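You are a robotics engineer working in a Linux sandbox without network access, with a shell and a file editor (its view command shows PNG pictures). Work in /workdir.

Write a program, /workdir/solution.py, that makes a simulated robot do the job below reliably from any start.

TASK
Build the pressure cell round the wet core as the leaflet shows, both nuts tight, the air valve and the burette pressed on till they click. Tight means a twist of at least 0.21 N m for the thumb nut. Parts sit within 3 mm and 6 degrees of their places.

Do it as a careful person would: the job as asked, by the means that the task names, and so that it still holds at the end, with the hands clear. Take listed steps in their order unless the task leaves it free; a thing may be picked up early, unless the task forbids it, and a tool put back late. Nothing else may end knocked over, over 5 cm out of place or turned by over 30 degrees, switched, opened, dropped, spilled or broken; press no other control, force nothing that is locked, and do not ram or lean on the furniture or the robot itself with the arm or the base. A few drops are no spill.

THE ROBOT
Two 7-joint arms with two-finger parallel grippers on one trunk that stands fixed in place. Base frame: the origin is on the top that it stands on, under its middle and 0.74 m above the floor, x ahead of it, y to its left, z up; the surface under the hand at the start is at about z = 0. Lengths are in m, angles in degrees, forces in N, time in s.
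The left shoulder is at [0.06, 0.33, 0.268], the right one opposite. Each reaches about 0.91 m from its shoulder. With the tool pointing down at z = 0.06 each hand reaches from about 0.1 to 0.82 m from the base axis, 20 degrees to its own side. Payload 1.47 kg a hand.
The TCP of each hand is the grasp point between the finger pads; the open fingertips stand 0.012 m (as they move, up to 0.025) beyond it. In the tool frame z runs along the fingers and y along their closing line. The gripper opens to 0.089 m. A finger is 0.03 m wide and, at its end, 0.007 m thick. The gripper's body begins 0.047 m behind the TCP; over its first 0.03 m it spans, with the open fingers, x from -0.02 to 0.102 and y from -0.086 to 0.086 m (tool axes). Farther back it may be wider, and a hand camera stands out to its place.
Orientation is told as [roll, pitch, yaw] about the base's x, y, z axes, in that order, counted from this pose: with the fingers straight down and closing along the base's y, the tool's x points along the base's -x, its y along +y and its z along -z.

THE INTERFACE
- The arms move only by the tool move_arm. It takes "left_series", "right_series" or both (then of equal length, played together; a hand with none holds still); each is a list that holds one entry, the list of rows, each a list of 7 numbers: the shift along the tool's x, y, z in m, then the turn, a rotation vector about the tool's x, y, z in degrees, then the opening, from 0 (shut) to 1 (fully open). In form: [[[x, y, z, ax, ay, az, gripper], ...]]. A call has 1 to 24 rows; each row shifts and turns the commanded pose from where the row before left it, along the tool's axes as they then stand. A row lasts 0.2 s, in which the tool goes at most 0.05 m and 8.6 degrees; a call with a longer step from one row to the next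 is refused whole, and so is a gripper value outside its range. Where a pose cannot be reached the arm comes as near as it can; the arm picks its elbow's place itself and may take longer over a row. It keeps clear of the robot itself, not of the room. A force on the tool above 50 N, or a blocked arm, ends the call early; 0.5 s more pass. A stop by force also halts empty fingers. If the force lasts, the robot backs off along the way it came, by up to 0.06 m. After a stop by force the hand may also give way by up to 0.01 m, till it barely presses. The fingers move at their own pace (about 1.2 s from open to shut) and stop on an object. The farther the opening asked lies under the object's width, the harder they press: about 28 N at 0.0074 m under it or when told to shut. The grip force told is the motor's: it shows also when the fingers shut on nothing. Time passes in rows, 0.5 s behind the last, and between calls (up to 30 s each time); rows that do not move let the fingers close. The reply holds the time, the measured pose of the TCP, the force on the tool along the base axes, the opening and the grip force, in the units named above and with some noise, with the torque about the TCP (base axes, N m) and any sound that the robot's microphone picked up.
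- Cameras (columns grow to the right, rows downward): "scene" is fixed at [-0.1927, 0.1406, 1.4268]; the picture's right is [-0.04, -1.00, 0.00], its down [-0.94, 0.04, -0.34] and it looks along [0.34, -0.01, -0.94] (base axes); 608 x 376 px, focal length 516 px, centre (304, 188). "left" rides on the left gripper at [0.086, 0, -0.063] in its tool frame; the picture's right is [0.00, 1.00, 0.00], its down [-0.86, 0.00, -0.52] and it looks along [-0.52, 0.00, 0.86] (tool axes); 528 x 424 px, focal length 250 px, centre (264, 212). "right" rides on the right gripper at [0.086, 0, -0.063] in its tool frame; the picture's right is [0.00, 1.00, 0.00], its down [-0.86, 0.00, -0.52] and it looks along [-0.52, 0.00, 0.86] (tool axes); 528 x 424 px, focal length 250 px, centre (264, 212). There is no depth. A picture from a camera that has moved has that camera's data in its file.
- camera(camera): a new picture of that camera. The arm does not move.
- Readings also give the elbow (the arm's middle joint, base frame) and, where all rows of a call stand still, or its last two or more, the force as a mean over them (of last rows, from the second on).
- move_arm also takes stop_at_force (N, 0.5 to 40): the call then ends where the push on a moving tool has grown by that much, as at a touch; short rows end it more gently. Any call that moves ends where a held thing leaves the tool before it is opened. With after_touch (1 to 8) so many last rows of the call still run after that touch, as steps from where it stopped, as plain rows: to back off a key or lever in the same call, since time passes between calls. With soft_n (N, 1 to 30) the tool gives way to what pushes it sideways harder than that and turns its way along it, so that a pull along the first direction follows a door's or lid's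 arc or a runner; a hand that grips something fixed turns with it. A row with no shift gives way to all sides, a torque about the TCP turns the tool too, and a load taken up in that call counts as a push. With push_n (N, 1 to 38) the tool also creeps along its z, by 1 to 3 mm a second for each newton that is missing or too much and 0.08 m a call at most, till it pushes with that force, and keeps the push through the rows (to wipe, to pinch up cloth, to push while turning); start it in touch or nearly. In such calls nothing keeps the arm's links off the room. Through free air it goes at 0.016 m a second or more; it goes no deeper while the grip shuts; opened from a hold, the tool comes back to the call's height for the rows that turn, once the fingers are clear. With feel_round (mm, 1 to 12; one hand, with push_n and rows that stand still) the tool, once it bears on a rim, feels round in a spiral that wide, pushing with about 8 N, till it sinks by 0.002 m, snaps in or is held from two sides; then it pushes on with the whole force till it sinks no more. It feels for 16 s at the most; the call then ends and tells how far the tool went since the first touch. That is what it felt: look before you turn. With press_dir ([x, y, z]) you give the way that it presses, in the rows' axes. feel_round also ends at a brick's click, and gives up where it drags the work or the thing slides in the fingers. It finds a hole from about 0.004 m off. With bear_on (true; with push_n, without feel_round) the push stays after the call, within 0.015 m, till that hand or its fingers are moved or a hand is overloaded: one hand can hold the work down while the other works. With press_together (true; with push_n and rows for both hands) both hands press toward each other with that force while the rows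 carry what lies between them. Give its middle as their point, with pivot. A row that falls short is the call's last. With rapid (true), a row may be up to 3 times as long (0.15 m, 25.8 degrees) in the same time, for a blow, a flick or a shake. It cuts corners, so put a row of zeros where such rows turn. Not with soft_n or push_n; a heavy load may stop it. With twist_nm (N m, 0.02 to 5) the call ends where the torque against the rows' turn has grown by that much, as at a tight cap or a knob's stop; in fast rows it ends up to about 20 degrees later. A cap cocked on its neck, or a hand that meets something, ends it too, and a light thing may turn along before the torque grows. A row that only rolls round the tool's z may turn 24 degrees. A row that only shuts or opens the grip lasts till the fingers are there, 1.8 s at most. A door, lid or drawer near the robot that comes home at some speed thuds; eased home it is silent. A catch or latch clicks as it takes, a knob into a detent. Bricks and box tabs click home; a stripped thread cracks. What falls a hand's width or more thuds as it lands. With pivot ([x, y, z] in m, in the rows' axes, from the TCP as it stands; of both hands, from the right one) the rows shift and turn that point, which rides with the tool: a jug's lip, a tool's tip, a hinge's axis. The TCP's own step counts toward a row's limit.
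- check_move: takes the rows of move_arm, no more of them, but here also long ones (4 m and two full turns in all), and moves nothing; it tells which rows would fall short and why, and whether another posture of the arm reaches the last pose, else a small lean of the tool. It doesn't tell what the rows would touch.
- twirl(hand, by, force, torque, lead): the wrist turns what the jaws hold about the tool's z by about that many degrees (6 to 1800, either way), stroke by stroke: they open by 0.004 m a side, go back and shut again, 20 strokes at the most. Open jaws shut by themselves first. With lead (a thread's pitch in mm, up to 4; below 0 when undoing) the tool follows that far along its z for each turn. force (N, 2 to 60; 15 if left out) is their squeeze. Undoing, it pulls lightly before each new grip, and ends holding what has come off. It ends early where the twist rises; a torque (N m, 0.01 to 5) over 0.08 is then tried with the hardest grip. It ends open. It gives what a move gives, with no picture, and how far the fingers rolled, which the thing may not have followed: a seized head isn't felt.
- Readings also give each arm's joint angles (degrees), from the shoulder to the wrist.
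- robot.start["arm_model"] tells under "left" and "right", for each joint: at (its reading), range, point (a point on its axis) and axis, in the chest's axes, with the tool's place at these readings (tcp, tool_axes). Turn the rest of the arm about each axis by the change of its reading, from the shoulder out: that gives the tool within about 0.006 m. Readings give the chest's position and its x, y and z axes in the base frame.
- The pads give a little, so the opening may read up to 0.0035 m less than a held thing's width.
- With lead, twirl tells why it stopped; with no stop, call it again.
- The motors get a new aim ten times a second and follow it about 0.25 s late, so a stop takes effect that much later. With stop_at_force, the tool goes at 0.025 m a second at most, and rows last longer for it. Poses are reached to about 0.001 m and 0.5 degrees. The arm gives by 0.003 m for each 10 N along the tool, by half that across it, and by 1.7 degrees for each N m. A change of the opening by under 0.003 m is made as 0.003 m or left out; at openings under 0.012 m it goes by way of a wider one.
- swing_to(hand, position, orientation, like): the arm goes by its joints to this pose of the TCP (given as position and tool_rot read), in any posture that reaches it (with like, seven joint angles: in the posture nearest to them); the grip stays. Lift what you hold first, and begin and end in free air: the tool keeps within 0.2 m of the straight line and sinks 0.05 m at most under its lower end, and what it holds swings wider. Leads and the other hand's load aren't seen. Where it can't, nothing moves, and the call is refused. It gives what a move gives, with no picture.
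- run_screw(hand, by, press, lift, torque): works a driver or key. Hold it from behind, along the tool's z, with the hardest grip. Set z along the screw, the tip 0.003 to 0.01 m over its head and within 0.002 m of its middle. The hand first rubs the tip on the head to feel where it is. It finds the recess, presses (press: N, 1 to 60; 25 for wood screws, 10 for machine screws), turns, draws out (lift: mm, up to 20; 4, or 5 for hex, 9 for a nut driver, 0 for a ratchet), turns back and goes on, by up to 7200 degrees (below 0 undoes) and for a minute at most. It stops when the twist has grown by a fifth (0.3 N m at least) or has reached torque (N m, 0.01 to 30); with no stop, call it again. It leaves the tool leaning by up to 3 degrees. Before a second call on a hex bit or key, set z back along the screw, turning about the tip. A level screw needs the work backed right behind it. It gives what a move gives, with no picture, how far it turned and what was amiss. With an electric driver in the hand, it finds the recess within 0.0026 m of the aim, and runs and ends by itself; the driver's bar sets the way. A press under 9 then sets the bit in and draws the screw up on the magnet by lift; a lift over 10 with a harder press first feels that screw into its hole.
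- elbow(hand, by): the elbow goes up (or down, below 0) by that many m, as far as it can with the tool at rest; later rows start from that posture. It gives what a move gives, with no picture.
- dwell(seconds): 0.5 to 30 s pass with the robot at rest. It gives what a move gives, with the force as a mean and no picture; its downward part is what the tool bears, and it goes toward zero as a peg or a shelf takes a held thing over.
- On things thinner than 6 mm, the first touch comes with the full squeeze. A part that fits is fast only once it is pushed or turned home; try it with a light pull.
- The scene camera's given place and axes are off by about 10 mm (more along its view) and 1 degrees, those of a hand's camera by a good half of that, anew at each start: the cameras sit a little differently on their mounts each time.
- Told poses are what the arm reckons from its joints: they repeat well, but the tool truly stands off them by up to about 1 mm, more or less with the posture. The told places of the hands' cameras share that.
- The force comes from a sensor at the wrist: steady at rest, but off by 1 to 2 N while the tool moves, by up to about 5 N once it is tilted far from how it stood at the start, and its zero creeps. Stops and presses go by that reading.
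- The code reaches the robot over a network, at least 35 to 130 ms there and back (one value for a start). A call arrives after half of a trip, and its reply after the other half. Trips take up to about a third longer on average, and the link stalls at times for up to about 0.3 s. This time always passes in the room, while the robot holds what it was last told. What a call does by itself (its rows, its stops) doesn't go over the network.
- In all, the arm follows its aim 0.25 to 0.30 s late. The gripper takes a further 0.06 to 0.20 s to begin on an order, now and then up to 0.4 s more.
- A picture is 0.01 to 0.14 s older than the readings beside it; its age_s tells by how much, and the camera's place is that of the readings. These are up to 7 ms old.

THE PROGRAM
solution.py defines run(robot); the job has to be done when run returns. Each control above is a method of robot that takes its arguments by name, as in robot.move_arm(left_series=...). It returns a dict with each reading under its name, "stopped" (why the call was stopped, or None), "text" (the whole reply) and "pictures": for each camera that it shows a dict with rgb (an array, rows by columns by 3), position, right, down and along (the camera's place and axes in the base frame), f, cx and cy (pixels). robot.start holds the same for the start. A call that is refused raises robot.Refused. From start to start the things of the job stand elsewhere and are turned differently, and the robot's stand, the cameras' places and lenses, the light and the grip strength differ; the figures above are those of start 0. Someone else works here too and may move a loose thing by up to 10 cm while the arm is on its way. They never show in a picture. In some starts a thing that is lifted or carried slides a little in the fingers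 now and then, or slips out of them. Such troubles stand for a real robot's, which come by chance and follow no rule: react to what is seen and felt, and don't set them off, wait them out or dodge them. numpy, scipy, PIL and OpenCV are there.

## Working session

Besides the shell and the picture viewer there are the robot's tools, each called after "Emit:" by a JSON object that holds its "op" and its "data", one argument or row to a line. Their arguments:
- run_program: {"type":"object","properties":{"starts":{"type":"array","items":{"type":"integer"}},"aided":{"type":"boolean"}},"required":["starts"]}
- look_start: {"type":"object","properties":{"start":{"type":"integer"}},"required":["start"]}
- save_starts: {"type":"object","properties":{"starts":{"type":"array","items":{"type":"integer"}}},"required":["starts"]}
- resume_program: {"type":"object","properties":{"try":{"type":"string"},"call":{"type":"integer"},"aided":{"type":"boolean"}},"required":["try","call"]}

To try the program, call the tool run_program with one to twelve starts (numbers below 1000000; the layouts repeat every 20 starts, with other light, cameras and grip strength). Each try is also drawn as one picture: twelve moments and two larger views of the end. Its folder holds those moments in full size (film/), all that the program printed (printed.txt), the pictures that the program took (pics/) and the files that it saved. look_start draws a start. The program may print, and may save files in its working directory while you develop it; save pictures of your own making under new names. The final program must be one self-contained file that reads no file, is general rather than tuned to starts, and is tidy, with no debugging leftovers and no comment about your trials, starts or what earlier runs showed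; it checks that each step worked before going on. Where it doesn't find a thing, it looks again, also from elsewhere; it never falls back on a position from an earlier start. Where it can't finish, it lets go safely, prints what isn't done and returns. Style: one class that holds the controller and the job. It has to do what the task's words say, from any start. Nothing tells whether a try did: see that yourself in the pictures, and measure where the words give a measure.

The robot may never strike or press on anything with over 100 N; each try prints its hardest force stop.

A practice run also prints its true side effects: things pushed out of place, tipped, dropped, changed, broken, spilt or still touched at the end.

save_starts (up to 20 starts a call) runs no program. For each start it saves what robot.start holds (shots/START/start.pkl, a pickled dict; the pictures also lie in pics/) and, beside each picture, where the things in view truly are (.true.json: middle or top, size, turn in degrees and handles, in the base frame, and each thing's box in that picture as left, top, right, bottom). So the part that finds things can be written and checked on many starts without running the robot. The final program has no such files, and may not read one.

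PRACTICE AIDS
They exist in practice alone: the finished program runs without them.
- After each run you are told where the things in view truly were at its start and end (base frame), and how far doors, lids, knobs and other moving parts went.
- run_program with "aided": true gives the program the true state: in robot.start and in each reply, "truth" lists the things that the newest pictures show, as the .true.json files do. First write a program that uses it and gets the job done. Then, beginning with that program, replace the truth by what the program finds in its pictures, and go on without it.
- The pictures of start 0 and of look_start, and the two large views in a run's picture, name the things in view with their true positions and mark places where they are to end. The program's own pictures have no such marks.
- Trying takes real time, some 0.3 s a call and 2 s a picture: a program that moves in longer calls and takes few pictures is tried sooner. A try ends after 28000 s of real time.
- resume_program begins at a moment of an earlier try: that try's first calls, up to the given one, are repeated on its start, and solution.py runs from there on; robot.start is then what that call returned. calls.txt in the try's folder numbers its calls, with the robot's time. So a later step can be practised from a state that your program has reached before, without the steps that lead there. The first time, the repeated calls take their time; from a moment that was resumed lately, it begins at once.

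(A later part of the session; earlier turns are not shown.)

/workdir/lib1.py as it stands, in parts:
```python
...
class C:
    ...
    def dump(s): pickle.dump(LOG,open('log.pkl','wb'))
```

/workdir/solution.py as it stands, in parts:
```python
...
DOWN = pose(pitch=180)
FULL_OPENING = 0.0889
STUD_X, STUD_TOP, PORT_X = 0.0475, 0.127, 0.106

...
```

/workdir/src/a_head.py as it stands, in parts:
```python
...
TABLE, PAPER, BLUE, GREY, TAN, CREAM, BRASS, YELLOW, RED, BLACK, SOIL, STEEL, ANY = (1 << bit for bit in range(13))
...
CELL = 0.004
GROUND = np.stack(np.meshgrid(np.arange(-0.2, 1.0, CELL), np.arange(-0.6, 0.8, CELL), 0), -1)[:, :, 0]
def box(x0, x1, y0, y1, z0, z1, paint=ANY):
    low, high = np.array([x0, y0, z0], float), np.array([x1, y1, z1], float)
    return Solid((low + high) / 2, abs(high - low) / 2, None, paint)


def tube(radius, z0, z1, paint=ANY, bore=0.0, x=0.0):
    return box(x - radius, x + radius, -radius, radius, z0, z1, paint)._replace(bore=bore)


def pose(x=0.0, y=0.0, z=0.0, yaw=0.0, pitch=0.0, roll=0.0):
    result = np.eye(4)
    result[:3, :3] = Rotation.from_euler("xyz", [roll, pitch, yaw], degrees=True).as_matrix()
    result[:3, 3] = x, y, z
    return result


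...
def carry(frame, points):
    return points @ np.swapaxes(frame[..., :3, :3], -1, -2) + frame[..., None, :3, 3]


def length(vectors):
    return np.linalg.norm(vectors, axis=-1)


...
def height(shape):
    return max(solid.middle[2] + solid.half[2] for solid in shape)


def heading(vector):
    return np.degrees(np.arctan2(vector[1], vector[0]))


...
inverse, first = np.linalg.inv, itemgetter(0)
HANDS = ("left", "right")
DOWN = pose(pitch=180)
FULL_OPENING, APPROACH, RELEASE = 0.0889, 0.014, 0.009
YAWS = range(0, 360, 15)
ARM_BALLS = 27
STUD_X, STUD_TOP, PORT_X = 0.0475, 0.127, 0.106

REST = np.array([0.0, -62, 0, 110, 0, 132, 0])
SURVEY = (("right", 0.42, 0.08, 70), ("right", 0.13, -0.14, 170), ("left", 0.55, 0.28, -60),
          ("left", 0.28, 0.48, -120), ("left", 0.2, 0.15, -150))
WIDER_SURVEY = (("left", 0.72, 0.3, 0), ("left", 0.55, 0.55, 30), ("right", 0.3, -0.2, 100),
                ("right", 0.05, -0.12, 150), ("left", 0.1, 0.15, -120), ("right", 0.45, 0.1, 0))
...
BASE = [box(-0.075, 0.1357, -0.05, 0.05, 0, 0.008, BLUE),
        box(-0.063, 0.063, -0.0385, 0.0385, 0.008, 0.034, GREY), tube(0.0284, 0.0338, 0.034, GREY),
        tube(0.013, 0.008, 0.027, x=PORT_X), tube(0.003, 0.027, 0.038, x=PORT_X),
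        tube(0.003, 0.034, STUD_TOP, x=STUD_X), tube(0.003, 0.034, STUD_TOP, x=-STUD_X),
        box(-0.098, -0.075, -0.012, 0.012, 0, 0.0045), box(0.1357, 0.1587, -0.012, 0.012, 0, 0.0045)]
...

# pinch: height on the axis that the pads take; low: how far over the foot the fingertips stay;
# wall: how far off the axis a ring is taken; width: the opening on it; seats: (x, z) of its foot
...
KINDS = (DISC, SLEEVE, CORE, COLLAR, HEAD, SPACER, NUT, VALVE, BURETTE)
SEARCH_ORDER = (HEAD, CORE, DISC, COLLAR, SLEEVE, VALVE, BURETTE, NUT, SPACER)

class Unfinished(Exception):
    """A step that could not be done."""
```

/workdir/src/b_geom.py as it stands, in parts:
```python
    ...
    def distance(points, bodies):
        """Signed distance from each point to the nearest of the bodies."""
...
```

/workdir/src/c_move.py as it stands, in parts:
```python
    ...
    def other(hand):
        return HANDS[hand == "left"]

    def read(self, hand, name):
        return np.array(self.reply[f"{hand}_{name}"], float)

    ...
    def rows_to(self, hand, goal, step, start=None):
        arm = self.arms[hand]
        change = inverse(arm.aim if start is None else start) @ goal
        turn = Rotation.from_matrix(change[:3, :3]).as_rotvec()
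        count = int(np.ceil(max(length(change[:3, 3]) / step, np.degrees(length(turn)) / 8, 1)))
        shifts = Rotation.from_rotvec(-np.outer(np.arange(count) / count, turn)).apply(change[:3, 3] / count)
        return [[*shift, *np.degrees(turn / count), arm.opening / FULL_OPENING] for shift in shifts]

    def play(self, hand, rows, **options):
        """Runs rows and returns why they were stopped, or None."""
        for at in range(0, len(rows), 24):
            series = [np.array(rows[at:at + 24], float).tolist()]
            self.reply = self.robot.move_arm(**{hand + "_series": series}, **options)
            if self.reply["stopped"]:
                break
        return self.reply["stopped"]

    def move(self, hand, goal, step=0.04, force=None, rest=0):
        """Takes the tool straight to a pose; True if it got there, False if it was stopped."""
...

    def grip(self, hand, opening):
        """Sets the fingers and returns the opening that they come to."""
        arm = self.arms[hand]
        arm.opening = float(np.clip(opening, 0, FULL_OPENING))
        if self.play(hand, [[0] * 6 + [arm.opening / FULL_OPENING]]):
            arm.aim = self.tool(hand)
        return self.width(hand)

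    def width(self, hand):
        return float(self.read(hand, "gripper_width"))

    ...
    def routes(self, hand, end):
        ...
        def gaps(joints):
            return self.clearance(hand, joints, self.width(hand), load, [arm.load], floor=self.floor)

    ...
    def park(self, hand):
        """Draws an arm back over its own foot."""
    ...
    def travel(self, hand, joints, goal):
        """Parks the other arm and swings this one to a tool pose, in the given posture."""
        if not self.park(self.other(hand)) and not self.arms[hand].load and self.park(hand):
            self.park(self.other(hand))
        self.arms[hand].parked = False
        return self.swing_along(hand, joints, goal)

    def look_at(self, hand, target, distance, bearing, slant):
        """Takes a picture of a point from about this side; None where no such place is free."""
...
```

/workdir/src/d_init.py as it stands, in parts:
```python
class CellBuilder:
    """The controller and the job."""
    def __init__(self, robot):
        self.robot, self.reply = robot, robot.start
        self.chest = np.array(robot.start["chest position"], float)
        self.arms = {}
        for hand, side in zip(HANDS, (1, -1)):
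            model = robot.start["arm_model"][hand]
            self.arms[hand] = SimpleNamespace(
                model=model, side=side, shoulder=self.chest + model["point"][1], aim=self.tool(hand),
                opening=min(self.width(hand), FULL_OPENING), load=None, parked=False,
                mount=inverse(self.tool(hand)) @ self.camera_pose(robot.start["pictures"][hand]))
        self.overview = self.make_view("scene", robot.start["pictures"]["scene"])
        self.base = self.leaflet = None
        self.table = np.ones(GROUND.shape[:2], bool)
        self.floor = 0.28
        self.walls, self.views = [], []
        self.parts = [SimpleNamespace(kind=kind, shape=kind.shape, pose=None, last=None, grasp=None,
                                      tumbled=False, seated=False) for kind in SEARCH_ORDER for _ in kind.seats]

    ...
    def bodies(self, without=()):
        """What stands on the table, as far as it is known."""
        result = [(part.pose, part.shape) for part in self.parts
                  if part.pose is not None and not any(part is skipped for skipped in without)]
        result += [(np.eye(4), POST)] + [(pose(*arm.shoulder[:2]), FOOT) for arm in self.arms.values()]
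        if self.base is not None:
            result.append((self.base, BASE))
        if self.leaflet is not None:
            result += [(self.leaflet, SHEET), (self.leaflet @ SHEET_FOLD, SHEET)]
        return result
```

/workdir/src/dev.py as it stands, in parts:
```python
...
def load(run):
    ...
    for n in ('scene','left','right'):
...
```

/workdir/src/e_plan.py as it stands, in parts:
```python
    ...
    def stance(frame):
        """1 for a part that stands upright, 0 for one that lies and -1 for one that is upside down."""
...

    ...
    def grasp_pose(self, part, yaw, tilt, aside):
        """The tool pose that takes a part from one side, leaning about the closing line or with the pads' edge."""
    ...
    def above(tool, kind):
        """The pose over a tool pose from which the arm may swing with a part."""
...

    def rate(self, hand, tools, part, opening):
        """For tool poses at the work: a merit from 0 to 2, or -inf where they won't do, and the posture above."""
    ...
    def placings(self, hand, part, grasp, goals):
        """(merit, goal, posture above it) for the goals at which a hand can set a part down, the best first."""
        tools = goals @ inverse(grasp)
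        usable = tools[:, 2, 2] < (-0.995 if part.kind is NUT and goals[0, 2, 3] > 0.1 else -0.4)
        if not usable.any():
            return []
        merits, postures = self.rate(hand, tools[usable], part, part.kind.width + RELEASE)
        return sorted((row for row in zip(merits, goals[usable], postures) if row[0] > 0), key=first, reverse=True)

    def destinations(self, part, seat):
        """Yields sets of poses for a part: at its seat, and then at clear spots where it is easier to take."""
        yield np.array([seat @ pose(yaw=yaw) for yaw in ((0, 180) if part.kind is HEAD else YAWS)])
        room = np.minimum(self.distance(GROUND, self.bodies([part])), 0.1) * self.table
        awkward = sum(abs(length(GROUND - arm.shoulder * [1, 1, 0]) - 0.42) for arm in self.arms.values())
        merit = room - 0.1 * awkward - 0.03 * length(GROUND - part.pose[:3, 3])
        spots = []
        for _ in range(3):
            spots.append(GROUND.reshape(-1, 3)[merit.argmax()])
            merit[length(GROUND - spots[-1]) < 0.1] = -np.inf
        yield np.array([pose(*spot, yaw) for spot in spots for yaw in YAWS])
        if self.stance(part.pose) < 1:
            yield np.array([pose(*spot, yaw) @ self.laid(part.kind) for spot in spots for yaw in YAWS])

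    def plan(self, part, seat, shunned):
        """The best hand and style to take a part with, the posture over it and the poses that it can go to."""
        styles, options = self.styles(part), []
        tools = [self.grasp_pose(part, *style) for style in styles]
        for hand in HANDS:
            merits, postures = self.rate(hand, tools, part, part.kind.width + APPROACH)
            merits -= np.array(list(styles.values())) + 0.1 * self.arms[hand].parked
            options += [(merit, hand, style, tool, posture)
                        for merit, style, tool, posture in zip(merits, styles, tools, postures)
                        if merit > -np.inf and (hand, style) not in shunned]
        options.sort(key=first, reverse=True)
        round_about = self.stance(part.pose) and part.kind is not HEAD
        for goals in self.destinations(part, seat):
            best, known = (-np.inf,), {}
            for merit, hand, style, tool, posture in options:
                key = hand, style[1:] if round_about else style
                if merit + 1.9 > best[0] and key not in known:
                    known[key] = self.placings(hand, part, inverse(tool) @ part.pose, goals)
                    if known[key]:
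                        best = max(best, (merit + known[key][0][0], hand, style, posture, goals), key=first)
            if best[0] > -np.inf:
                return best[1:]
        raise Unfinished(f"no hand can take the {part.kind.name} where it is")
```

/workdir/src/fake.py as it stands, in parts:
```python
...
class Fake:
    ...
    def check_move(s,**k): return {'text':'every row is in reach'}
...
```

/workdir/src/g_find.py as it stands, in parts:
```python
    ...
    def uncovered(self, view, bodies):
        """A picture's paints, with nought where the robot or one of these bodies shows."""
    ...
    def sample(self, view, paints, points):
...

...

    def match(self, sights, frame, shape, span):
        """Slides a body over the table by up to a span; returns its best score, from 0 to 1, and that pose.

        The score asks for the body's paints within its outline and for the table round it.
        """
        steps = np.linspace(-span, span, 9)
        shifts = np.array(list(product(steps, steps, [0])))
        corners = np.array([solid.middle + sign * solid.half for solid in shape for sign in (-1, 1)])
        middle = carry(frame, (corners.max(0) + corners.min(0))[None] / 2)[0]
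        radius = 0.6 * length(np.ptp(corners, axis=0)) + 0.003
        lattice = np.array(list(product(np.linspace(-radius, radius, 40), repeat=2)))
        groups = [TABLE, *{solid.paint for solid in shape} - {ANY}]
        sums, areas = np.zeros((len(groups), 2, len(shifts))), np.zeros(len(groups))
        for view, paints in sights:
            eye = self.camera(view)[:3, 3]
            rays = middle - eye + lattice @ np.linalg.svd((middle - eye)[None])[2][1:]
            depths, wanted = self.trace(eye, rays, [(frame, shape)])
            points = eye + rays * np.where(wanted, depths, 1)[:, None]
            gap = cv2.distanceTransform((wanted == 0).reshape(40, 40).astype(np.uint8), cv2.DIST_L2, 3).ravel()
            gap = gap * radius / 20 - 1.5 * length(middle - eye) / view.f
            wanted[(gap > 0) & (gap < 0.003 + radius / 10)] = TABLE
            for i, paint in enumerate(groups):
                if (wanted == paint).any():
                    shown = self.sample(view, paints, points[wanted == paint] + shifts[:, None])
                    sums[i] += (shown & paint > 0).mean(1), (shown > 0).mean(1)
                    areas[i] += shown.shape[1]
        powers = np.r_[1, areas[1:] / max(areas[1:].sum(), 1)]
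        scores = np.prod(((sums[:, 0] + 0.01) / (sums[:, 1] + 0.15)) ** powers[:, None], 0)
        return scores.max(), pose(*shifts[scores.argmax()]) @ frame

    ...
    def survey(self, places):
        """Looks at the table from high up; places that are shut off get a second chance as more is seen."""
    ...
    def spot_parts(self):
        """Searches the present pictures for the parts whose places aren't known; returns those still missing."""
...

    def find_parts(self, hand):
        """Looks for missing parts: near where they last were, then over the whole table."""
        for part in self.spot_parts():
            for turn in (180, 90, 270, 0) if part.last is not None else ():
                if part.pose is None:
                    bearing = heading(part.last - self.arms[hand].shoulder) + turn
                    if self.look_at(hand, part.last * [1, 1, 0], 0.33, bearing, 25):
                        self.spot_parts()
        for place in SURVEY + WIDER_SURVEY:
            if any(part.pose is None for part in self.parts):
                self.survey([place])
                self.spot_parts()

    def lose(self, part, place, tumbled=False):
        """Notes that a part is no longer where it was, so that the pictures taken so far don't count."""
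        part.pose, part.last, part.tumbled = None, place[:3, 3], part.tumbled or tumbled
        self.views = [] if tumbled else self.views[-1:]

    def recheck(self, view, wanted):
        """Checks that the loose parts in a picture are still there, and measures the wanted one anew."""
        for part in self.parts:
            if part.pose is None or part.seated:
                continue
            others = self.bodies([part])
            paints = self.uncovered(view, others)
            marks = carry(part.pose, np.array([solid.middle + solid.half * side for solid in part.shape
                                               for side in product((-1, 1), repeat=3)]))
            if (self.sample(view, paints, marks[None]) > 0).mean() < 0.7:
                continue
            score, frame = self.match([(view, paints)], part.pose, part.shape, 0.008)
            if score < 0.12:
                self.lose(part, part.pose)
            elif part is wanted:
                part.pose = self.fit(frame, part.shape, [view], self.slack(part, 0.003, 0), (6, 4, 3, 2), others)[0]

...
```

```bash
cd /workdir/src; python - <<'E'
s=open('a_head.py').read()
s=s.replace("FULL_OPENING, APPROACH, RELEASE = 0.0889, 0.014, 0.009\n","FULL_OPENING = 0.0889\n")
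old=s[s.index("# pinch:"):s.index("KINDS = ")]
new='''# pinch: the height on the axis that the pads take; low: how far over the foot the fingertips stay;
# wall: how far off the axis a ring is taken; width and wide: the opening on it and round it;
# seats: (x, z) of its foot on the base; lead: how far over its seat it meets what it goes into or onto.
Kind = make_dataclass("Kind", "name shape pinch low wall width wide seats lead".split(), eq=False)
DISC = Kind("porous disc", [tube(0.0268, 0, 0.0105, TAN)], 0.008, 0.0055, 0, 0.053, 0.067, [(0, 0.030)], 0.004)
SLEEVE = Kind("seal sleeve", [tube(0.030, 0, 0.0145, BLACK, 0.0278)],
              0.012, 0.0085, 0.0266, 0.007, 0.022, [(0, 0.034)], 0.0065)
CORE = Kind("wet core", [tube(0.0267, 0, 0.050, STEEL), tube(0.025, 0.0499, 0.0503, SOIL)],
            0.036, 0.024, 0, 0.053, 0.067, [(0, 0.041)], 0.0075)
COLLAR = Kind("seal collar", [tube(0.030, 0.0085, 0.013, RED, 0.0225), tube(0.030, 0, 0.0085, RED, 0.028)],
              0.011, 0.009, 0.0234, 0.013, 0.028, [(0, 0.0825)], 0.0085)
HEAD = Kind("cell head", [tube(0.030, 0, 0.012, CREAM), tube(0.014, 0.012, 0.026, CREAM),
                          tube(0.0048, 0.026, 0.036), box(-0.04, 0.04, -0.0065, 0.0065, 0.0004, 0.0116, CREAM),
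                          *(tube(0.011, 0, 0.012, CREAM, 0.0036, x) for x in (STUD_X, -STUD_X))],
            0.02, 0.014, 0, 0.028, 0.042, [(0, 0.096)], 0.031)
SPACER = Kind("spacer", [tube(0.010, 0, 0.0098, STEEL, 0.0036)],
              0.007, 0.002, 0, 0.020, 0.034, [(STUD_X, 0.108), (-STUD_X, 0.108)], 0.019)
NUT = Kind("thumb nut", [tube(0.014, 0.005, 0.016, BRASS, 0.0032), tube(0.007, 0, 0.005, BRASS, 0.0032)],
           0.010, 0.003, 0, 0.027, 0.041, [(STUD_X, 0.124), (-STUD_X, 0.124)], 0.003)
VALVE = Kind("air valve", [tube(0.011, 0, 0.028, BLUE), tube(0.006, 0.028, 0.033, BRASS),
                           tube(0.0034, 0.033, 0.045, BRASS)], 0.024, 0.008, 0, 0.022, 0.036, [(0, 0.122)], 0.01)
BURETTE = Kind("burette", [tube(0.013, 0, 0.02, BRASS), tube(0.0087, 0.02, 0.12), tube(0.012, 0.12, 0.128, YELLOW)],
               0.085, 0.068, 0, 0.017, 0.04, [(PORT_X, 0.028)], 0.01)
'''
s=s.replace(old,new)
s=s.replace("STUD_X, STUD_TOP, PORT_X = 0.0475, 0.127, 0.106\n","STUD_X, STUD_TOP, PORT_X = 0.0475, 0.127, 0.106\nTHREAD_MM, FREE_RUN, TIGHT = 1.0, 1750, 0.3\n")
open('a_head.py','w').write(s)

s=open('e_plan.py').read()
s=s.replace("part.kind.width + RELEASE","part.kind.wide - 0.005").replace("part.kind.width + APPROACH","part.kind.wide")
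old=s[s.index("        room = np.minimum(self.distance(GROUND"):s.index("        spots = []")]
new='''        inside = CELL * cv2.distanceTransform(np.pad(self.table, 1).astype(np.uint8), cv2.DIST_L2, 3)[1:-1, 1:-1]
        merit = np.minimum(np.minimum(self.distance(GROUND, self.bodies([part])), inside - 0.05), 0.08)
        merit -= 0.15 * length(GROUND - self.base[:3, 3])
        for arm in self.arms.values():
            merit -= np.maximum(0.28 - length(GROUND - arm.shoulder * [1, 1, 0]), 0)
'''
s=s.replace(old,new)
s=s.replace("(merit + known[key][0][0], hand, style, posture, goals)","(merit + known[key][0][0], hand, style, posture)")
s=s.replace('"""The best hand and style to take a part with, the posture over it and the poses that it can go to."""','"""The hand and style to take a part with, so that it can be set down too, and the posture over it."""')
open('e_plan.py','w').write(s)

s=open('d_init.py').read()
s=s.replace("if part.pose is not None and not any(","if part.pose is not None and part.grasp is None and not any(")
s=s.replace("self.floor = 0.28\n","self.floor, self.clicked = 0.28, False\n")
open('d_init.py','w').write(s)

s=open('c_move.py').read()
s=s.replace('''            if self.reply["stopped"]:
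                break
''','''            self.clicked |= any(word in str(self.reply.get("heard")) for word in ("snap", "click"))
            if self.reply["stopped"]:
                break
''')
s=s.replace("load, [arm.load], floor=self.floor)","load, floor=self.floor)")
s=s.replace('''    def grip(self, hand, opening):''','''    def settle(self, hand, goal):
        """Takes the tool to a pose and works off what it falls short; returns how far its aim is off."""
        offset = np.zeros(3)
        for _ in range(3):
            self.move(hand, pose(*offset) @ goal, rest=1)
            error = (goal - self.tool(hand))[:3, 3]
            if not 0.0002 < length(error[:2]) < 0.003:
                break
            offset += 0.8 * error
        return pose(*(self.arms[hand].aim - self.tool(hand))[:3, 3])

    def rise(self, hand, kind):
        self.move(hand, self.above(self.arms[hand].aim, kind))

    def grip(self, hand, opening):''')
open('c_move.py','w').write(s)

s=open('g_find.py').read()
old=s[s.index("    def recheck("):]
new='''    def recheck(self, view):
        """Checks that the loose parts in a picture are still where they were."""
        for part in self.parts:
            if part.pose is None or part.seated or part.grasp is not None:
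                continue
            paints = self.uncovered(view, self.bodies([part]))
            marks = carry(part.pose, np.array([solid.middle + solid.half * side for solid in part.shape
                                               for side in product((-1, 1), repeat=3)]))
            if (self.sample(view, paints, marks[None]) > 0).mean() > 0.7:
                if self.match([(view, paints)], part.pose, part.shape, 0.008)[0] < 0.12:
                    self.lose(part, part.pose)

    def measure(self, part, views, across, up, reaches):
        """Measures a part that stands or lies still anew; returns the share of its edges that are found."""
        slack = [across, across, up, 0, 0, 30 * across * (part.kind is HEAD or not self.stance(part.pose))]
        pivot = pose(*(part.pose @ pose(z=part.kind.pinch))[:3, 3])
        part.pose, share = self.fit(part.pose, part.shape, views, slack, reaches, self.bodies([part]), pivot)
        return share
'''
s=s.replace(old,new)
s=s.replace('''        powers = np.r_[1, areas''','''        powers = np.r_[frame[2, 3] < 0.06 and not mounted, areas''').replace("powers = np.r_[frame[2, 3] < 0.06 and not mounted,","powers = np.r_[not mounted,")
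s=s.replace("def match(self, sights, frame, shape, span):","def match(self, sights, frame, shape, span, mounted=False):")
s=s.replace("within its outline and for the table round it.","within its outline and, unless it is mounted, for the table round it.")
open('g_find.py','w').write(s)
E
cat > h_job.py <<'E'

    # ------------------------------------------------------------ handling

    def holds(self, hand, part):
        return abs(self.width(hand) - part.kind.width) < 0.003 + 0.05 * part.kind.width

    def in_reach(self, hand, goal):
        series = [np.array(self.rows_to(hand, goal, 0.02), float).tolist()]
        return "fall short" not in self.robot.check_move(**{hand + "_series": series})["text"]

    def approach(self, hand, part, style, posture):
        """Brings the open fingers round a part, looking at it on the way; False where that comes to nothing."""
        kind, planned, views = part.kind, part.pose, []
        tool = self.grasp_pose(part, *style)
        if not self.travel(hand, posture, self.above(tool, kind)) or not self.in_reach(hand, tool):
            return False
        self.grip(hand, kind.wide)
        for lift in (0.06, 0, 0):
            views.append(self.look(hand))
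            self.recheck(views[-1])
            if part.pose is None:
                return False
            share = self.measure(part, views[-2:], 0.003, 0.001 * (len(views) > 1), (7, 5, 3, 2))
            if share < 0.25 or length((part.pose - planned)[:3, 3]) > 0.012:
                self.lose(part, planned)
                return False
            tool = pose(z=lift) @ self.grasp_pose(part, *style)
            self.move(hand, tool, 0.005 if lift == 0 else 0.03, force=8 * (lift == 0), rest=2 * (lift > 0))
            if length((self.tool(hand) - tool)[:3, 3]) > 0.002:
                return False
        return True

    def pick(self, hand, part, style, posture):
        """Takes a part and lifts it; False where that comes to nothing."""
        arm, kind = self.arms[hand], part.kind
        if self.approach(hand, part, style, posture):
            self.grip(hand, 0)
            if self.holds(hand, part):
                self.measure(part, [self.look(hand)], 0.001, 0, (5, 3, 2, 2))
                part.grasp, arm.load, self.views = inverse(self.tool(hand)) @ part.pose, part, []
                self.rise(hand, kind)
                return True
            self.grip(hand, kind.wide)
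            self.lose(part, part.pose, tumbled=True)
        if arm.aim[2, 3] < 0.19:
            self.rise(hand, kind)
        return False

    def look_at_load(self, hand):
        """Takes a picture and measures in it how the held part sits in the fingers."""
        part, view = self.arms[hand].load, self.look(hand)
        held = view.frame @ part.grasp
        pivot = view.frame @ pose(*(part.grasp @ pose(z=part.kind.pinch))[:3, 3])
        spin = 0.02 * (part.kind is HEAD)
        slid = self.fit(held, part.shape, [view], [0.003, 0.0004, 0.003, 0.003, 0.08, spin],
                        (12, 9, 6, 4, 3, 2), pivot=pivot)[0]
        marks = np.array([[0, 0, 0], [0, 0, height(part.shape)]])
        if length(carry(slid, marks) - carry(held, marks)).max() < 0.0015:
            slid = self.fit(held, part.shape, [view], [0.0005, 0.0003, 0, 0, 0, spin], (3, 2, 2), pivot=pivot)[0]
        part.grasp = inverse(view.frame) @ slid
        view.fingers.append((slid, part.shape))
        return view

    def proud(self, hand, goal):
        """How far the held part stands over its goal."""
        return (self.tool(hand) @ self.arms[hand].load.grasp - goal)[2, 3]

    def push_down(self, hand, way, force):
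        return self.move(hand, pose(z=-way) @ self.arms[hand].aim, 0.002, force)

    def feel_round(self, hand, force):
        arm = self.arms[hand]
        self.play(hand, [[0] * 7] * 2, push_n=force, feel_round=3, press_dir=(-arm.aim[2, :3]).tolist())
        arm.aim = self.tool(hand)

    def insert(self, hand, part, goal):
        """Lowers the held part onto its seat; returns the seat as it was measured, or None."""
        kind, views, place = part.kind, [self.look_at_load(hand)], inverse(self.base) @ goal
        near = min(0.0025, kind.lead / 2) + 0.002 * (kind in CLICKING)
        for _ in range(3):
            self.move(hand, pose(z=kind.lead + 0.006) @ goal @ inverse(part.grasp), 0.03, rest=2)
            if not self.holds(hand, part):
                return None
            views = [views[0], self.look_at_load(hand)]
            goal = self.fit(self.base, BASE, views, [0.002, 0.002, 0.001, 0.001, 0.001, 0.005], (6, 4, 3, 2, 2),
                            self.bodies(), pose(*goal[:3, 3]))[0] @ place
            tool = goal @ inverse(part.grasp)
            offset = self.settle(hand, pose(z=kind.lead + 0.003) @ tool)
            self.move(hand, pose(z=-0.004) @ offset @ tool, 0.002, force=4)
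            if self.holds(hand, part) and self.proud(hand, goal) > near:
                if self.proud(hand, goal) > kind.lead - 0.003:
                    self.feel_round(hand, 10)
                else:
                    self.push_down(hand, self.proud(hand, goal) + 0.005, 12)
            if not self.holds(hand, part):
                return None
            if self.proud(hand, goal) < near and (kind not in CLICKING or self.press_home(hand)):
                return goal
            self.move(hand, pose(z=kind.lead + 0.006 - self.proud(hand, goal)) @ self.arms[hand].aim, 0.005)
        return None

    def press_home(self, hand):
        """Presses the held part on till it clicks."""
        self.clicked = False
        for force in (12, 18, 24, 30, 36):
            self.push_down(hand, 0.016, force)
            if self.clicked:
                self.push_down(hand, 0.012, force)
                break
        return self.clicked

    def release(self, hand, frame):
        """Lets the held part go where it is, and draws back."""
        arm = self.arms[hand]
        part, arm.load = arm.load, None
        part.pose, part.grasp, self.views = frame, None, []
        self.grip(hand, part.kind.wide - 0.005)
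        self.rise(hand, part.kind)

    def sits(self, hand, part, goal):
        """Checks in a new picture that a part is in its place on the base."""
        view, part.pose = self.look(hand), goal
        score = self.match([(view, self.uncovered(view, []))], goal, part.shape, 0.002, mounted=True)[0]
        share = self.measure(part, [view], 0.002, 0, (5, 3, 2))
        return score > 0.3 and share > 0.25 and length((part.pose - goal)[:3, 3]) < 0.003

    def deliver(self, hand, part, seat):
        """Takes the held part to its seat or, failing that, to a clear spot."""
        for goals in self.destinations(part, seat):
            for _, goal, posture in self.placings(hand, part, part.grasp, goals)[:9:3]:
                if not self.holds(hand, part):
                    break
                if not self.travel(hand, posture, self.above(goal @ inverse(part.grasp), part.kind)):
                    continue
                if not self.in_reach(hand, goal @ inverse(part.grasp)):
                    continue
                if goal[2, 3] < seat[2, 3] - 0.001 or length((goal - seat)[:2, 3]) > 0.01:
                    self.look_at_load(hand)
                    self.move(hand, pose(z=0.015) @ goal @ inverse(part.grasp), 0.03)
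                    self.push_down(hand, 0.025, 4)
                    if self.holds(hand, part):
                        return self.release(hand, goal)
                    break
                goal = self.insert(hand, part, goal)
                if goal is not None:
                    self.release(hand, goal)
                    part.seated = self.sits(hand, part, goal)
                    return part.seated or self.lose(part, goal, tumbled=True)
                self.rise(hand, part.kind)
                break
        if self.holds(hand, part):
            raise Unfinished(f"the {part.kind.name} could not be set down")
        place = self.tool(hand)
        self.release(hand, None)
        self.lose(part, place, tumbled=True)

    # ----------------------------------------------------------------- job

    def install(self, kind, place):
        """Puts one part of a kind in its place on the base."""
        shunned, hand = set(), "left"
        for _ in range(10):
            parts = [part for part in self.parts if part.kind is kind and not part.seated]
            self.find_parts(hand, parts)
            part = min(parts, key=lambda part: part.pose is None)
            if part.pose is None:
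                raise Unfinished(f"the {kind.name} was not found")
            hand, (yaw, *lean), posture = self.plan(part, self.base @ place, shunned)
            if self.pick(hand, part, (yaw, *lean), posture):
                self.deliver(hand, part, self.base @ place)
                shunned.clear()
            elif part.pose is not None:
                shunned |= {(hand, ((yaw + turn) % 360, *lean)) for turn in (-30, -15, 0, 15, 30)}
            if part.seated:
                return
        raise Unfinished(f"the {kind.name} would not go into its place")

    def twirl(self, nut, degrees):
        """Turns a nut on by up to so many degrees; returns how far the fingers went and whether it is tight."""
        tools = [self.grasp_pose(nut, yaw, 0, 0) for yaw in YAWS]
        rated = {hand: self.rate(hand, tools, nut, NUT.wide) for hand in HANDS}
        hand = max(HANDS, key=lambda hand: np.maximum(rated[hand][0], 0).mean() - 0.15 * self.arms[hand].parked)
        merits, postures = rated[hand]
        best = np.argmax(merits - abs(postures[:, 6]) / 300)
        if not self.approach(hand, nut, (YAWS[best], 0, 0), postures[best]):
            raise Unfinished("a thumb nut could not be reached")
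        rolled, stopped = 0, None
        while degrees - rolled > 20 and not stopped:
            self.reply = self.robot.twirl(hand=hand, by=degrees - rolled, force=20, torque=TIGHT, lead=THREAD_MM)
            rolled, stopped = rolled + abs(self.reply["fingers rolled"]), self.reply["stopped"]
        nut.pose = pose(z=-rolled / 360 * THREAD_MM / 1000) @ nut.pose
        self.arms[hand].aim = self.tool(hand)
        self.grip(hand, NUT.wide)
        self.rise(hand, NUT)
        return rolled, stopped

    def tighten(self):
        """Runs both nuts down evenly, so that the head stays level, till neither turns any more."""
        nuts = [part for part in self.parts if part.kind is NUT]
        for nut in nuts:
            self.twirl(nut, FREE_RUN)
        for _ in range(8):
            results = [self.twirl(nut, 200) for nut in nuts]
            if all(stopped and rolled < 90 for rolled, stopped in results):
                return
        raise Unfinished("the thumb nuts did not come tight")

    def stand_back(self):
        """Sets down what is still held and draws both arms back."""
        for hand in sorted(HANDS, key=lambda hand: self.arms[hand].parked):
            part = self.arms[hand].load
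            if part:
                self.push_down(hand, self.tool(hand)[2, 3], 4)
                self.release(hand, self.tool(hand) @ part.grasp)
            self.park(hand)

    def build(self):
        steps = [(f"fit the {kind.name}", self.install, kind, pose(x, 0, z)) for kind in KINDS for x, z in kind.seats]
        steps.insert(-len(CLICKING), ("tighten the thumb nuts", self.tighten))
        steps.insert(0, ("find the base", self.learn_room))
        try:
            while steps:
                _, action, *arguments = steps[0]
                action(*arguments)
                steps.pop(0)
        except (Unfinished, self.robot.Refused) as trouble:
            print(f"Stopped: {trouble}. Not done: {', '.join(step[0] for step in steps)}.")
        self.stand_back()
E
python - <<'E'
s=open('/workdir/src/a_head.py').read()
s=s.replace("SEARCH_ORDER =","CLICKING = (VALVE, BURETTE)\nSEARCH_ORDER =")
open('/workdir/src/a_head.py','w').write(s)
s=open('/workdir/src/g_find.py').read()
old=s[s.index("    def find_parts("):s.index("    def lose(")]
new='''    def find_parts(self, hand, wanted):
        """Looks for missing parts near where they last showed, and for the wanted ones over the whole table."""
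        for place in (None, *SURVEY, *WIDER_SURVEY):
            if place and all(part.pose is not None for part in wanted):
                break
            self.survey([place] if place else [])
            for part in self.spot_parts():
                for turn in (180, 90, 270) if part.last is not None else ():
                    bearing = heading(part.last - self.arms[hand].shoulder) + turn
                    if part.pose is None and any(self.look_at(each, part.last * [1, 1, 0], 0.33, bearing, 25)
                                                 for each in (hand, self.other(hand))):
                        self.spot_parts()
                part.last = None

'''
s=s.replace(old,new)
open('/workdir/src/g_find.py','w').write(s)
E
cat > z_run.py <<'E'


def run(robot):
    CellBuilder(robot).build()
E
cat > x_dev.py <<'E'

import pickle,time,traceback,os
np.set_printoptions(precision=4,suppress=True,linewidth=200)
TR=open('trace.txt','w',buffering=1);DEPTH=[0];PICS=[];CTX=[]
def say(*a): print('  '*DEPTH[0],*a,file=TR)
def short(x):
    if isinstance(x,SimpleNamespace): return x.kind.name if hasattr(x,'kind') else 'view%s'%getattr(x,'n','')
    if isinstance(x,Kind): return x.name
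    if isinstance(x,np.ndarray): return 'P%s/%d'%(x[:3,3].round(4),round(np.degrees(np.arccos(np.clip(abs(x[2,2]),0,1))))) if x.shape==(4,4) else str(x.round(0).astype(int)) if x.shape==(7,) else 'arr'
    if isinstance(x,(tuple,list)): return '('+','.join(short(y) for y in x[:5])+')' if not isinstance(x,Solid) else 's'
    if isinstance(x,(float,np.floating)): return '%.4g'%x
    return str(x)[:60]
class Spy:
    def __init__(s,r): s.r=r;s.start=r.start;s.Refused=r.Refused;s.n=0;s.clock=r.start['clock'];s.truth=None
    def __getattr__(s,n):
        f=getattr(s.r,n)
        def g(**k):
            s.n+=1
            try: r=f(**k)
            except s.r.Refused as e:
                say('REFUSED',n,{a:np.round(b,2).tolist() if isinstance(b,list) else b for a,b in k.items() if 'series' not in a},e);raise
            s.clock=r.get('clock',s.clock);s.truth=r.get('truth',s.truth)
            h=k.get('hand') or ('left' if 'left_series' in k else 'right')
            o={a:b for a,b in k.items() if 'series' not in a and a not in('hand','press_dir')}
            if n=='check_move' and 'every row' not in r['text']: say('CHECK',r['text'][:200])
            if n=='twirl' or (n=='move_arm' and (o or r['stopped'] or r.get('heard'))) or (n=='swing_to' and (r['stopped'] or r.get('heard'))):
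                say('#%d'%s.n,n,o if n!='swing_to' else '',r[h+'_position'],r[h+'_tool_rot'],'w',r[h+'_gripper_width'],'F',r[h+'_wrist_force'],'M',r[h+'_moment'],{a:str(b)[:200 if 'feel' in a or n=='twirl' or 'push_n' in k else 45] for a,b in r.items() if not a.startswith(('left','right','chest','clock','truth','pictures','text','stopped in')) and b})
            return r
        return g
def traced(name):
    f=getattr(CellBuilder,name)
    def g(s,*a,**k):
        quiet=name in('measure','proud','holds','settle','grip','sits','plan','lose','look_at_load','look_at','travel','park')
        if not quiet: say('>',name,short(list(a)),'t=%.0f #%d'%(s.robot.clock,s.robot.n));DEPTH[0]+=1;CTX.append(name)
        g0=s.arms[a[0]].load.grasp if name=='look_at_load' else None
        if name in('install','tighten'):
            pickle.dump({x:y for x,y in vars(s).items() if x not in('robot','parts','views','overview')}|{'parts':[dict(vars(p),kind=p.kind.name,shape=None) for p in s.parts]},open('state%d.pkl'%s.robot.n,'wb'))
            print(name,short(list(a[:1])),'t=%.0f #%d'%(s.robot.clock,s.robot.n),end='; ')
        try: r=f(s,*a,**k)
        finally:
            if not quiet: DEPTH[0]-=1;CTX.pop()
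        if g0 is not None:
            g1=s.arms[a[0]].load.grasp;say('load',short(r),'shift',((g1-g0)[:3,3]*1000).round(2),'turn',Rotation.from_matrix(g1[:3,:3]@g0[:3,:3].T).as_rotvec(degrees=True).round(1))
        elif name=='measure': say('measure',short(list(a[:2])),short(a[0].pose),short(r))
        elif name in('travel','park','look_at'):
            if not r: say('FAILED',name,short(list(a)))
        elif quiet: say(name,short(list(a)),'=',short(r))
        elif r is not None: say('<',name,short(r))
        return r
    setattr(CellBuilder,name,g)
for _n in 'learn_room install tighten twirl find_parts plan pick approach deliver insert measure look_at_load settle press_home release sits lose travel park look_at stand_back feel_round'.split():
    if hasattr(CellBuilder,_n): traced(_n)
_look,_search,_proud,_fit,_match=CellBuilder.look,CellBuilder.search,CellBuilder.proud,CellBuilder.fit,CellBuilder.match
def look(s,h):
    v=_look(s,h);v.n=len(PICS);a=s.arms[h]
    PICS.append(dict(n=v.n,name=h,jpg=cv2.imencode('.png',v.rgb)[1],frame=v.frame,f=v.f,centre=v.centre,balls=v.balls,width=s.width(h),mount=a.mount,ctx='/'.join(CTX),call=s.robot.n,base=s.base,leaflet=s.leaflet,
        parts=[(p.kind.name,p.pose,p.grasp,p.seated) for p in s.parts],truth=s.robot.truth))
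    return v
def search(s,views,shape,*a):
    r=_search(s,views,shape,*a);say('search',[k.name for k in KINDS if k.shape is shape],len(views),short(r));return r
def proud(s,*a):
    r=_proud(s,*a);say('proud %.1f side'%(r*1000),((s.tool(a[0])@s.arms[a[0]].load.grasp-a[1])[:2,3]*1000).round(2));return r
def fit(s,frame,shape,*a,**k):
    r=_fit(s,frame,shape,*a,**k)
    if shape is BASE and s.base is not None: say('base fit',((r[0]-frame)[:3,3]*1000).round(2),'%.2f'%heading((r[0]@inverse(frame))[:,0]),'share %.2f'%r[1])
    return r
def match(s,*a,**k):
    r=_match(s,*a,**k)
    if k: say('match %.2f'%r[0])
    return r
CellBuilder.look,CellBuilder.search,CellBuilder.proud,CellBuilder.fit,CellBuilder.match=look,search,proud,fit,match
RESUME=None
def restore(robot,path):
    st=pickle.load(open(path,'rb'));c=CellBuilder.__new__(CellBuilder);K={k.name:k for k in KINDS}
    parts=[SimpleNamespace(**dict(p,kind=K[p['kind']],shape=K[p['kind']].shape)) for p in st.pop('parts')]
    vars(c).update(st,robot=robot,parts=parts,views=[]);robot.n=int(path.split('state')[-1][:-4]);return c
def run(robot):
    robot=Spy(robot);t=time.process_time()
    try:
        if RESUME: resumed(restore(robot,RESUME))
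        else: CellBuilder(robot).build()
    except Exception: traceback.print_exc();say(traceback.format_exc())
    print('END t=%.0f cpu=%.0f'%(robot.clock,time.process_time()-t));pickle.dump(PICS,open('pics.pkl','wb'))
E
cat > mk.sh <<'E'
cd /workdir/src; cat a_head.py d_init.py b_geom.py c_move.py e_plan.py f_see.py g_find.py h_job.py "$@" > ../solution.py; python -m py_compile ../solution.py; rm -rf ../__pycache__
E
sh mk.sh x_dev.py
```

```text
(no output)
```

Emit:
{"op": "run_program", "data": {
  "starts": [60,63]
}}

```text
start 60: the program ran to its end; ended at 576 s after 768 calls; force stops 0; side effects: none; picture: runs/018_start60/film.png
truly, at the start (base frame, m): porous disc middle [0.224, 0.134, 0.006], turned 146.0 degrees; seal sleeve middle [0.362, 0.457, 0.008], turned -158.0 degrees; wet core middle [0.564, 0.235, 0.025], turned -22.0 degrees; seal collar middle [0.727, 0.204, 0.007], turned 145.0 degrees; cell head middle [0.469, 0.087, 0.018], turned 92.0 degrees; spacer middle [0.159, -0.078, 0.005], turned 176.0 degrees; spacer middle [0.109, 0.219, 0.005], turned -148.0 degrees; air valve middle [0.285, 0.247, 0.011], turned -129.0 degrees; burette middle [0.319, -0.134, 0.064], turned 134.0 degrees; thumb nut middle [0.202, 0.023, 0.008], turned -122.0 degrees; thumb nut middle [0.243, -0.042, 0.008], turned -68.0 degrees; leaflet middle [0.532, -0.123, 0.133], turned -130.0 degrees
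truly, at the end (base frame, m): seal sleeve middle [0.413, 0.179, 0.042], turned -175.0 degrees; wet core middle [0.413, 0.179, 0.066], turned 24.0 degrees; seal collar middle [0.413, 0.178, 0.089], turned 72.0 degrees; cell head middle [0.413, 0.18, 0.114], turned 45.0 degrees; spacer middle [0.446, 0.214, 0.113], turned -123.0 degrees; spacer middle [0.38, 0.147, 0.113], turned -72.0 degrees; air valve middle [0.285, 0.247, 0.011], turned -129.0 degrees; burette middle [0.319, -0.134, 0.064], turned 134.0 degrees; thumb nut middle [0.38, 0.147, 0.132], turned -68.0 degrees; thumb nut middle [0.447, 0.214, 0.132], turned 23.0 degrees; leaflet middle [0.532, -0.123, 0.133], turned -130.0 degrees
install (porous disc) t=171 #333; install (seal sleeve) t=337 #572; install (wet core) t=369 #598; install (seal collar) t=405 #623; install (cell head) t=442 #648; install (spacer) t=470 #672; install (spacer) t=496 #696; install (thumb nut) t=524 #720; install (thumb nut) t=549 #744; tighten () t=576 #768; solution.py:1221: RuntimeWarning: invalid value encountered in cast
  if isinstance(x,np.ndarray): return 'P%s/%d'%(x[:3,3].round(4),round(np.degrees(np.arccos(np.clip(abs(x[2,2]),0,1))))) if x.shape==(4,4) else str(x.round(0).astype(int)) if x.shape==(7,) else 'arr'
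Traceback (most recent call last):
  File "solution.py", line 1293, in run
    else: CellBuilder(robot).build()
          ~~~~~~~~~~~~~~~~~~~~~~~~^^
  File "solution.py", line 1208, in build
    action(*arguments)
    ~~~~~~^^^^^^^^^^^^
  File "solution.py", line 1251, in g
    try: r=f(s,*a,**k)
           ~^^^^^^^^^^
  File "solution.py", line 1185, in tighten
    self.twirl(nut, FREE_RUN)
    ~~~~~~~~~~^^^^^^^^^^^^^^^
  File "solution.py", line 1251, in g
    try: r=f(s,*a,**k)
           ~^^^^^^^^^^
  File "solution.py", line 1169, in twirl
    if not self.approach(hand, nut, (YAWS[best], 0, 0), postures[best]):
           ~~~~~~~~~~~~~^^^^^^^^^^^^^^^^^^^^^^^^^^^^^^^^^^^^^^^^^^^^^^^
  File "solution.py", line 1251, in g
    try: r=f(s,*a,**k)
           ~^^^^^^^^^^
  File "solution.py", line 999, in approach
    if not self.travel(hand, posture, self.above(tool, kind)) or not self.in_reach(hand, tool):
           ~~~~~~~~~~~^^^^^^^^^^^^^^^^^^^^^^^^^^^^^^^^^^^^^^^
  File "solution.py", line 1251, in g
    try: r=f(s,*a,**k)
           ~^^^^^^^^^^
  File "solution.py", line 520, in travel
    return self.swing_along(hand, joints, goal)
           ~~~~~~~~~~~~~~~~^^^^^^^^^^^^^^^^^^^^
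  File "solution.py", line 494, in swing_along
    for _, route in zip(range(3), self.routes(hand, joints)):
                    ~~~^^^^^^^^^^^^^^^^^^^^^^^^^^^^^^^^^^^^^
  File "solution.py", line 476, in routes
    if free(0, 1):
       ~~~~^^^^^^
  File "solution.py", line 469, in free
    count = int(abs(nodes[j] - nodes[i]).max() / 5) + 3
            ~~~^^^^^^^^^^^^^^^^^^^^^^^^^^^^^^^^^^^^
ValueError: cannot convert float NaN to integer
END t=576 cpu=56

start 63: the program ran to its end; ended at 262 s after 255 calls; force stops 0; side effects: none; picture: runs/018_start63/film.png
truly, at the start (base frame, m): porous disc middle [0.521, 0.175, 0.006], turned -171.0 degrees; seal sleeve middle [0.64, 0.466, 0.008], turned -92.0 degrees; wet core middle [0.666, 0.29, 0.025], turned -166.0 degrees; seal collar middle [0.369, 0.422, 0.007], turned -128.0 degrees; cell head middle [0.257, 0.238, 0.018], turned -136.0 degrees; spacer middle [0.468, 0.101, 0.005], turned -148.0 degrees; spacer middle [0.262, -0.127, 0.005], turned -174.0 degrees; air valve middle [0.297, -0.069, 0.011], turned -25.0 degrees; burette middle [0.26, 0.052, 0.064], turned 150.0 degrees; thumb nut middle [0.129, 0.023, 0.008], turned -175.0 degrees; thumb nut middle [0.372, 0.01, 0.008], turned 176.0 degrees; leaflet middle [0.574, -0.074, 0.133], turned -139.0 degrees
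truly, at the end (base frame, m): seal sleeve middle [0.412, 0.18, 0.042], turned -163.0 degrees; wet core middle [0.412, 0.18, 0.066], turned -149.0 degrees; seal collar middle [0.369, 0.418, 0.007], turned -135.0 degrees; cell head middle [0.257, 0.238, 0.018], turned -136.0 degrees; spacer middle [0.468, 0.101, 0.005], turned -148.0 degrees; spacer middle [0.262, -0.127, 0.005], turned -174.0 degrees; air valve middle [0.297, -0.069, 0.011], turned -25.0 degrees; burette middle [0.26, 0.052, 0.064], turned 150.0 degrees; thumb nut middle [0.129, 0.023, 0.008], turned -175.0 degrees; thumb nut middle [0.372, 0.01, 0.008], turned 176.0 degrees
install (porous disc) t=126 #170; install (seal sleeve) t=164 #192; install (wet core) t=205 #218; install (seal collar) t=246 #243; Traceback (most recent call last):
  File "solution.py", line 1293, in run
    else: CellBuilder(robot).build()
          ~~~~~~~~~~~~~~~~~~~~~~~~^^
  File "solution.py", line 1208, in build
    action(*arguments)
    ~~~~~~^^^^^^^^^^^^
  File "solution.py", line 1251, in g
    try: r=f(s,*a,**k)
           ~^^^^^^^^^^
  File "solution.py", line 1148, in install
    self.find_parts(hand, parts)
    ~~~~~~~~~~~~~~~^^^^^^^^^^^^^
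  File "solution.py", line 1251, in g
    try: r=f(s,*a,**k)
           ~^^^^^^^^^^
  File "solution.py", line 954, in find_parts
    for part in self.spot_parts():
                ~~~~~~~~~~~~~~~^^
  File "solution.py", line 940, in spot_parts
    score, frame = self.search(self.views, part.shape, self.rests(part.kind, part.tumbled),
                   ~~~~~~~~~~~^^^^^^^^^^^^^^^^^^^^^^^^^^^^^^^^^^^^^^^^^^^^^^^^^^^^^^^^^^^^^
                               region, self.bodies(), 5)
                               ^^^^^^^^^^^^^^^^^^^^^^^^^
  File "solution.py", line 1272, in search
    r=_search(s,views,shape,*a);say('search',[k.name for k in KINDS if k.shape is shape],len(views),short(r));return r
  File "solution.py", line 848, in search
    for spot in self.spots(sights, shape, region)[:tries]:
                ~~~~~~~~~~^^^^^^^^^^^^^^^^^^^^^^^
  File "solution.py", line 807, in spots
    share, foreign = (region * (shown & wanted > 0).sum(0) / looks) ** 1.5, (shown > TABLE).sum(0) / looks
                                ~~~~~~^~~~~~~~
TypeError: ufunc 'bitwise_and' not supported for the input types, and the inputs could not be safely coerced to any supported types according to the casting rule ''safe''
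END t=262 cpu=28
```

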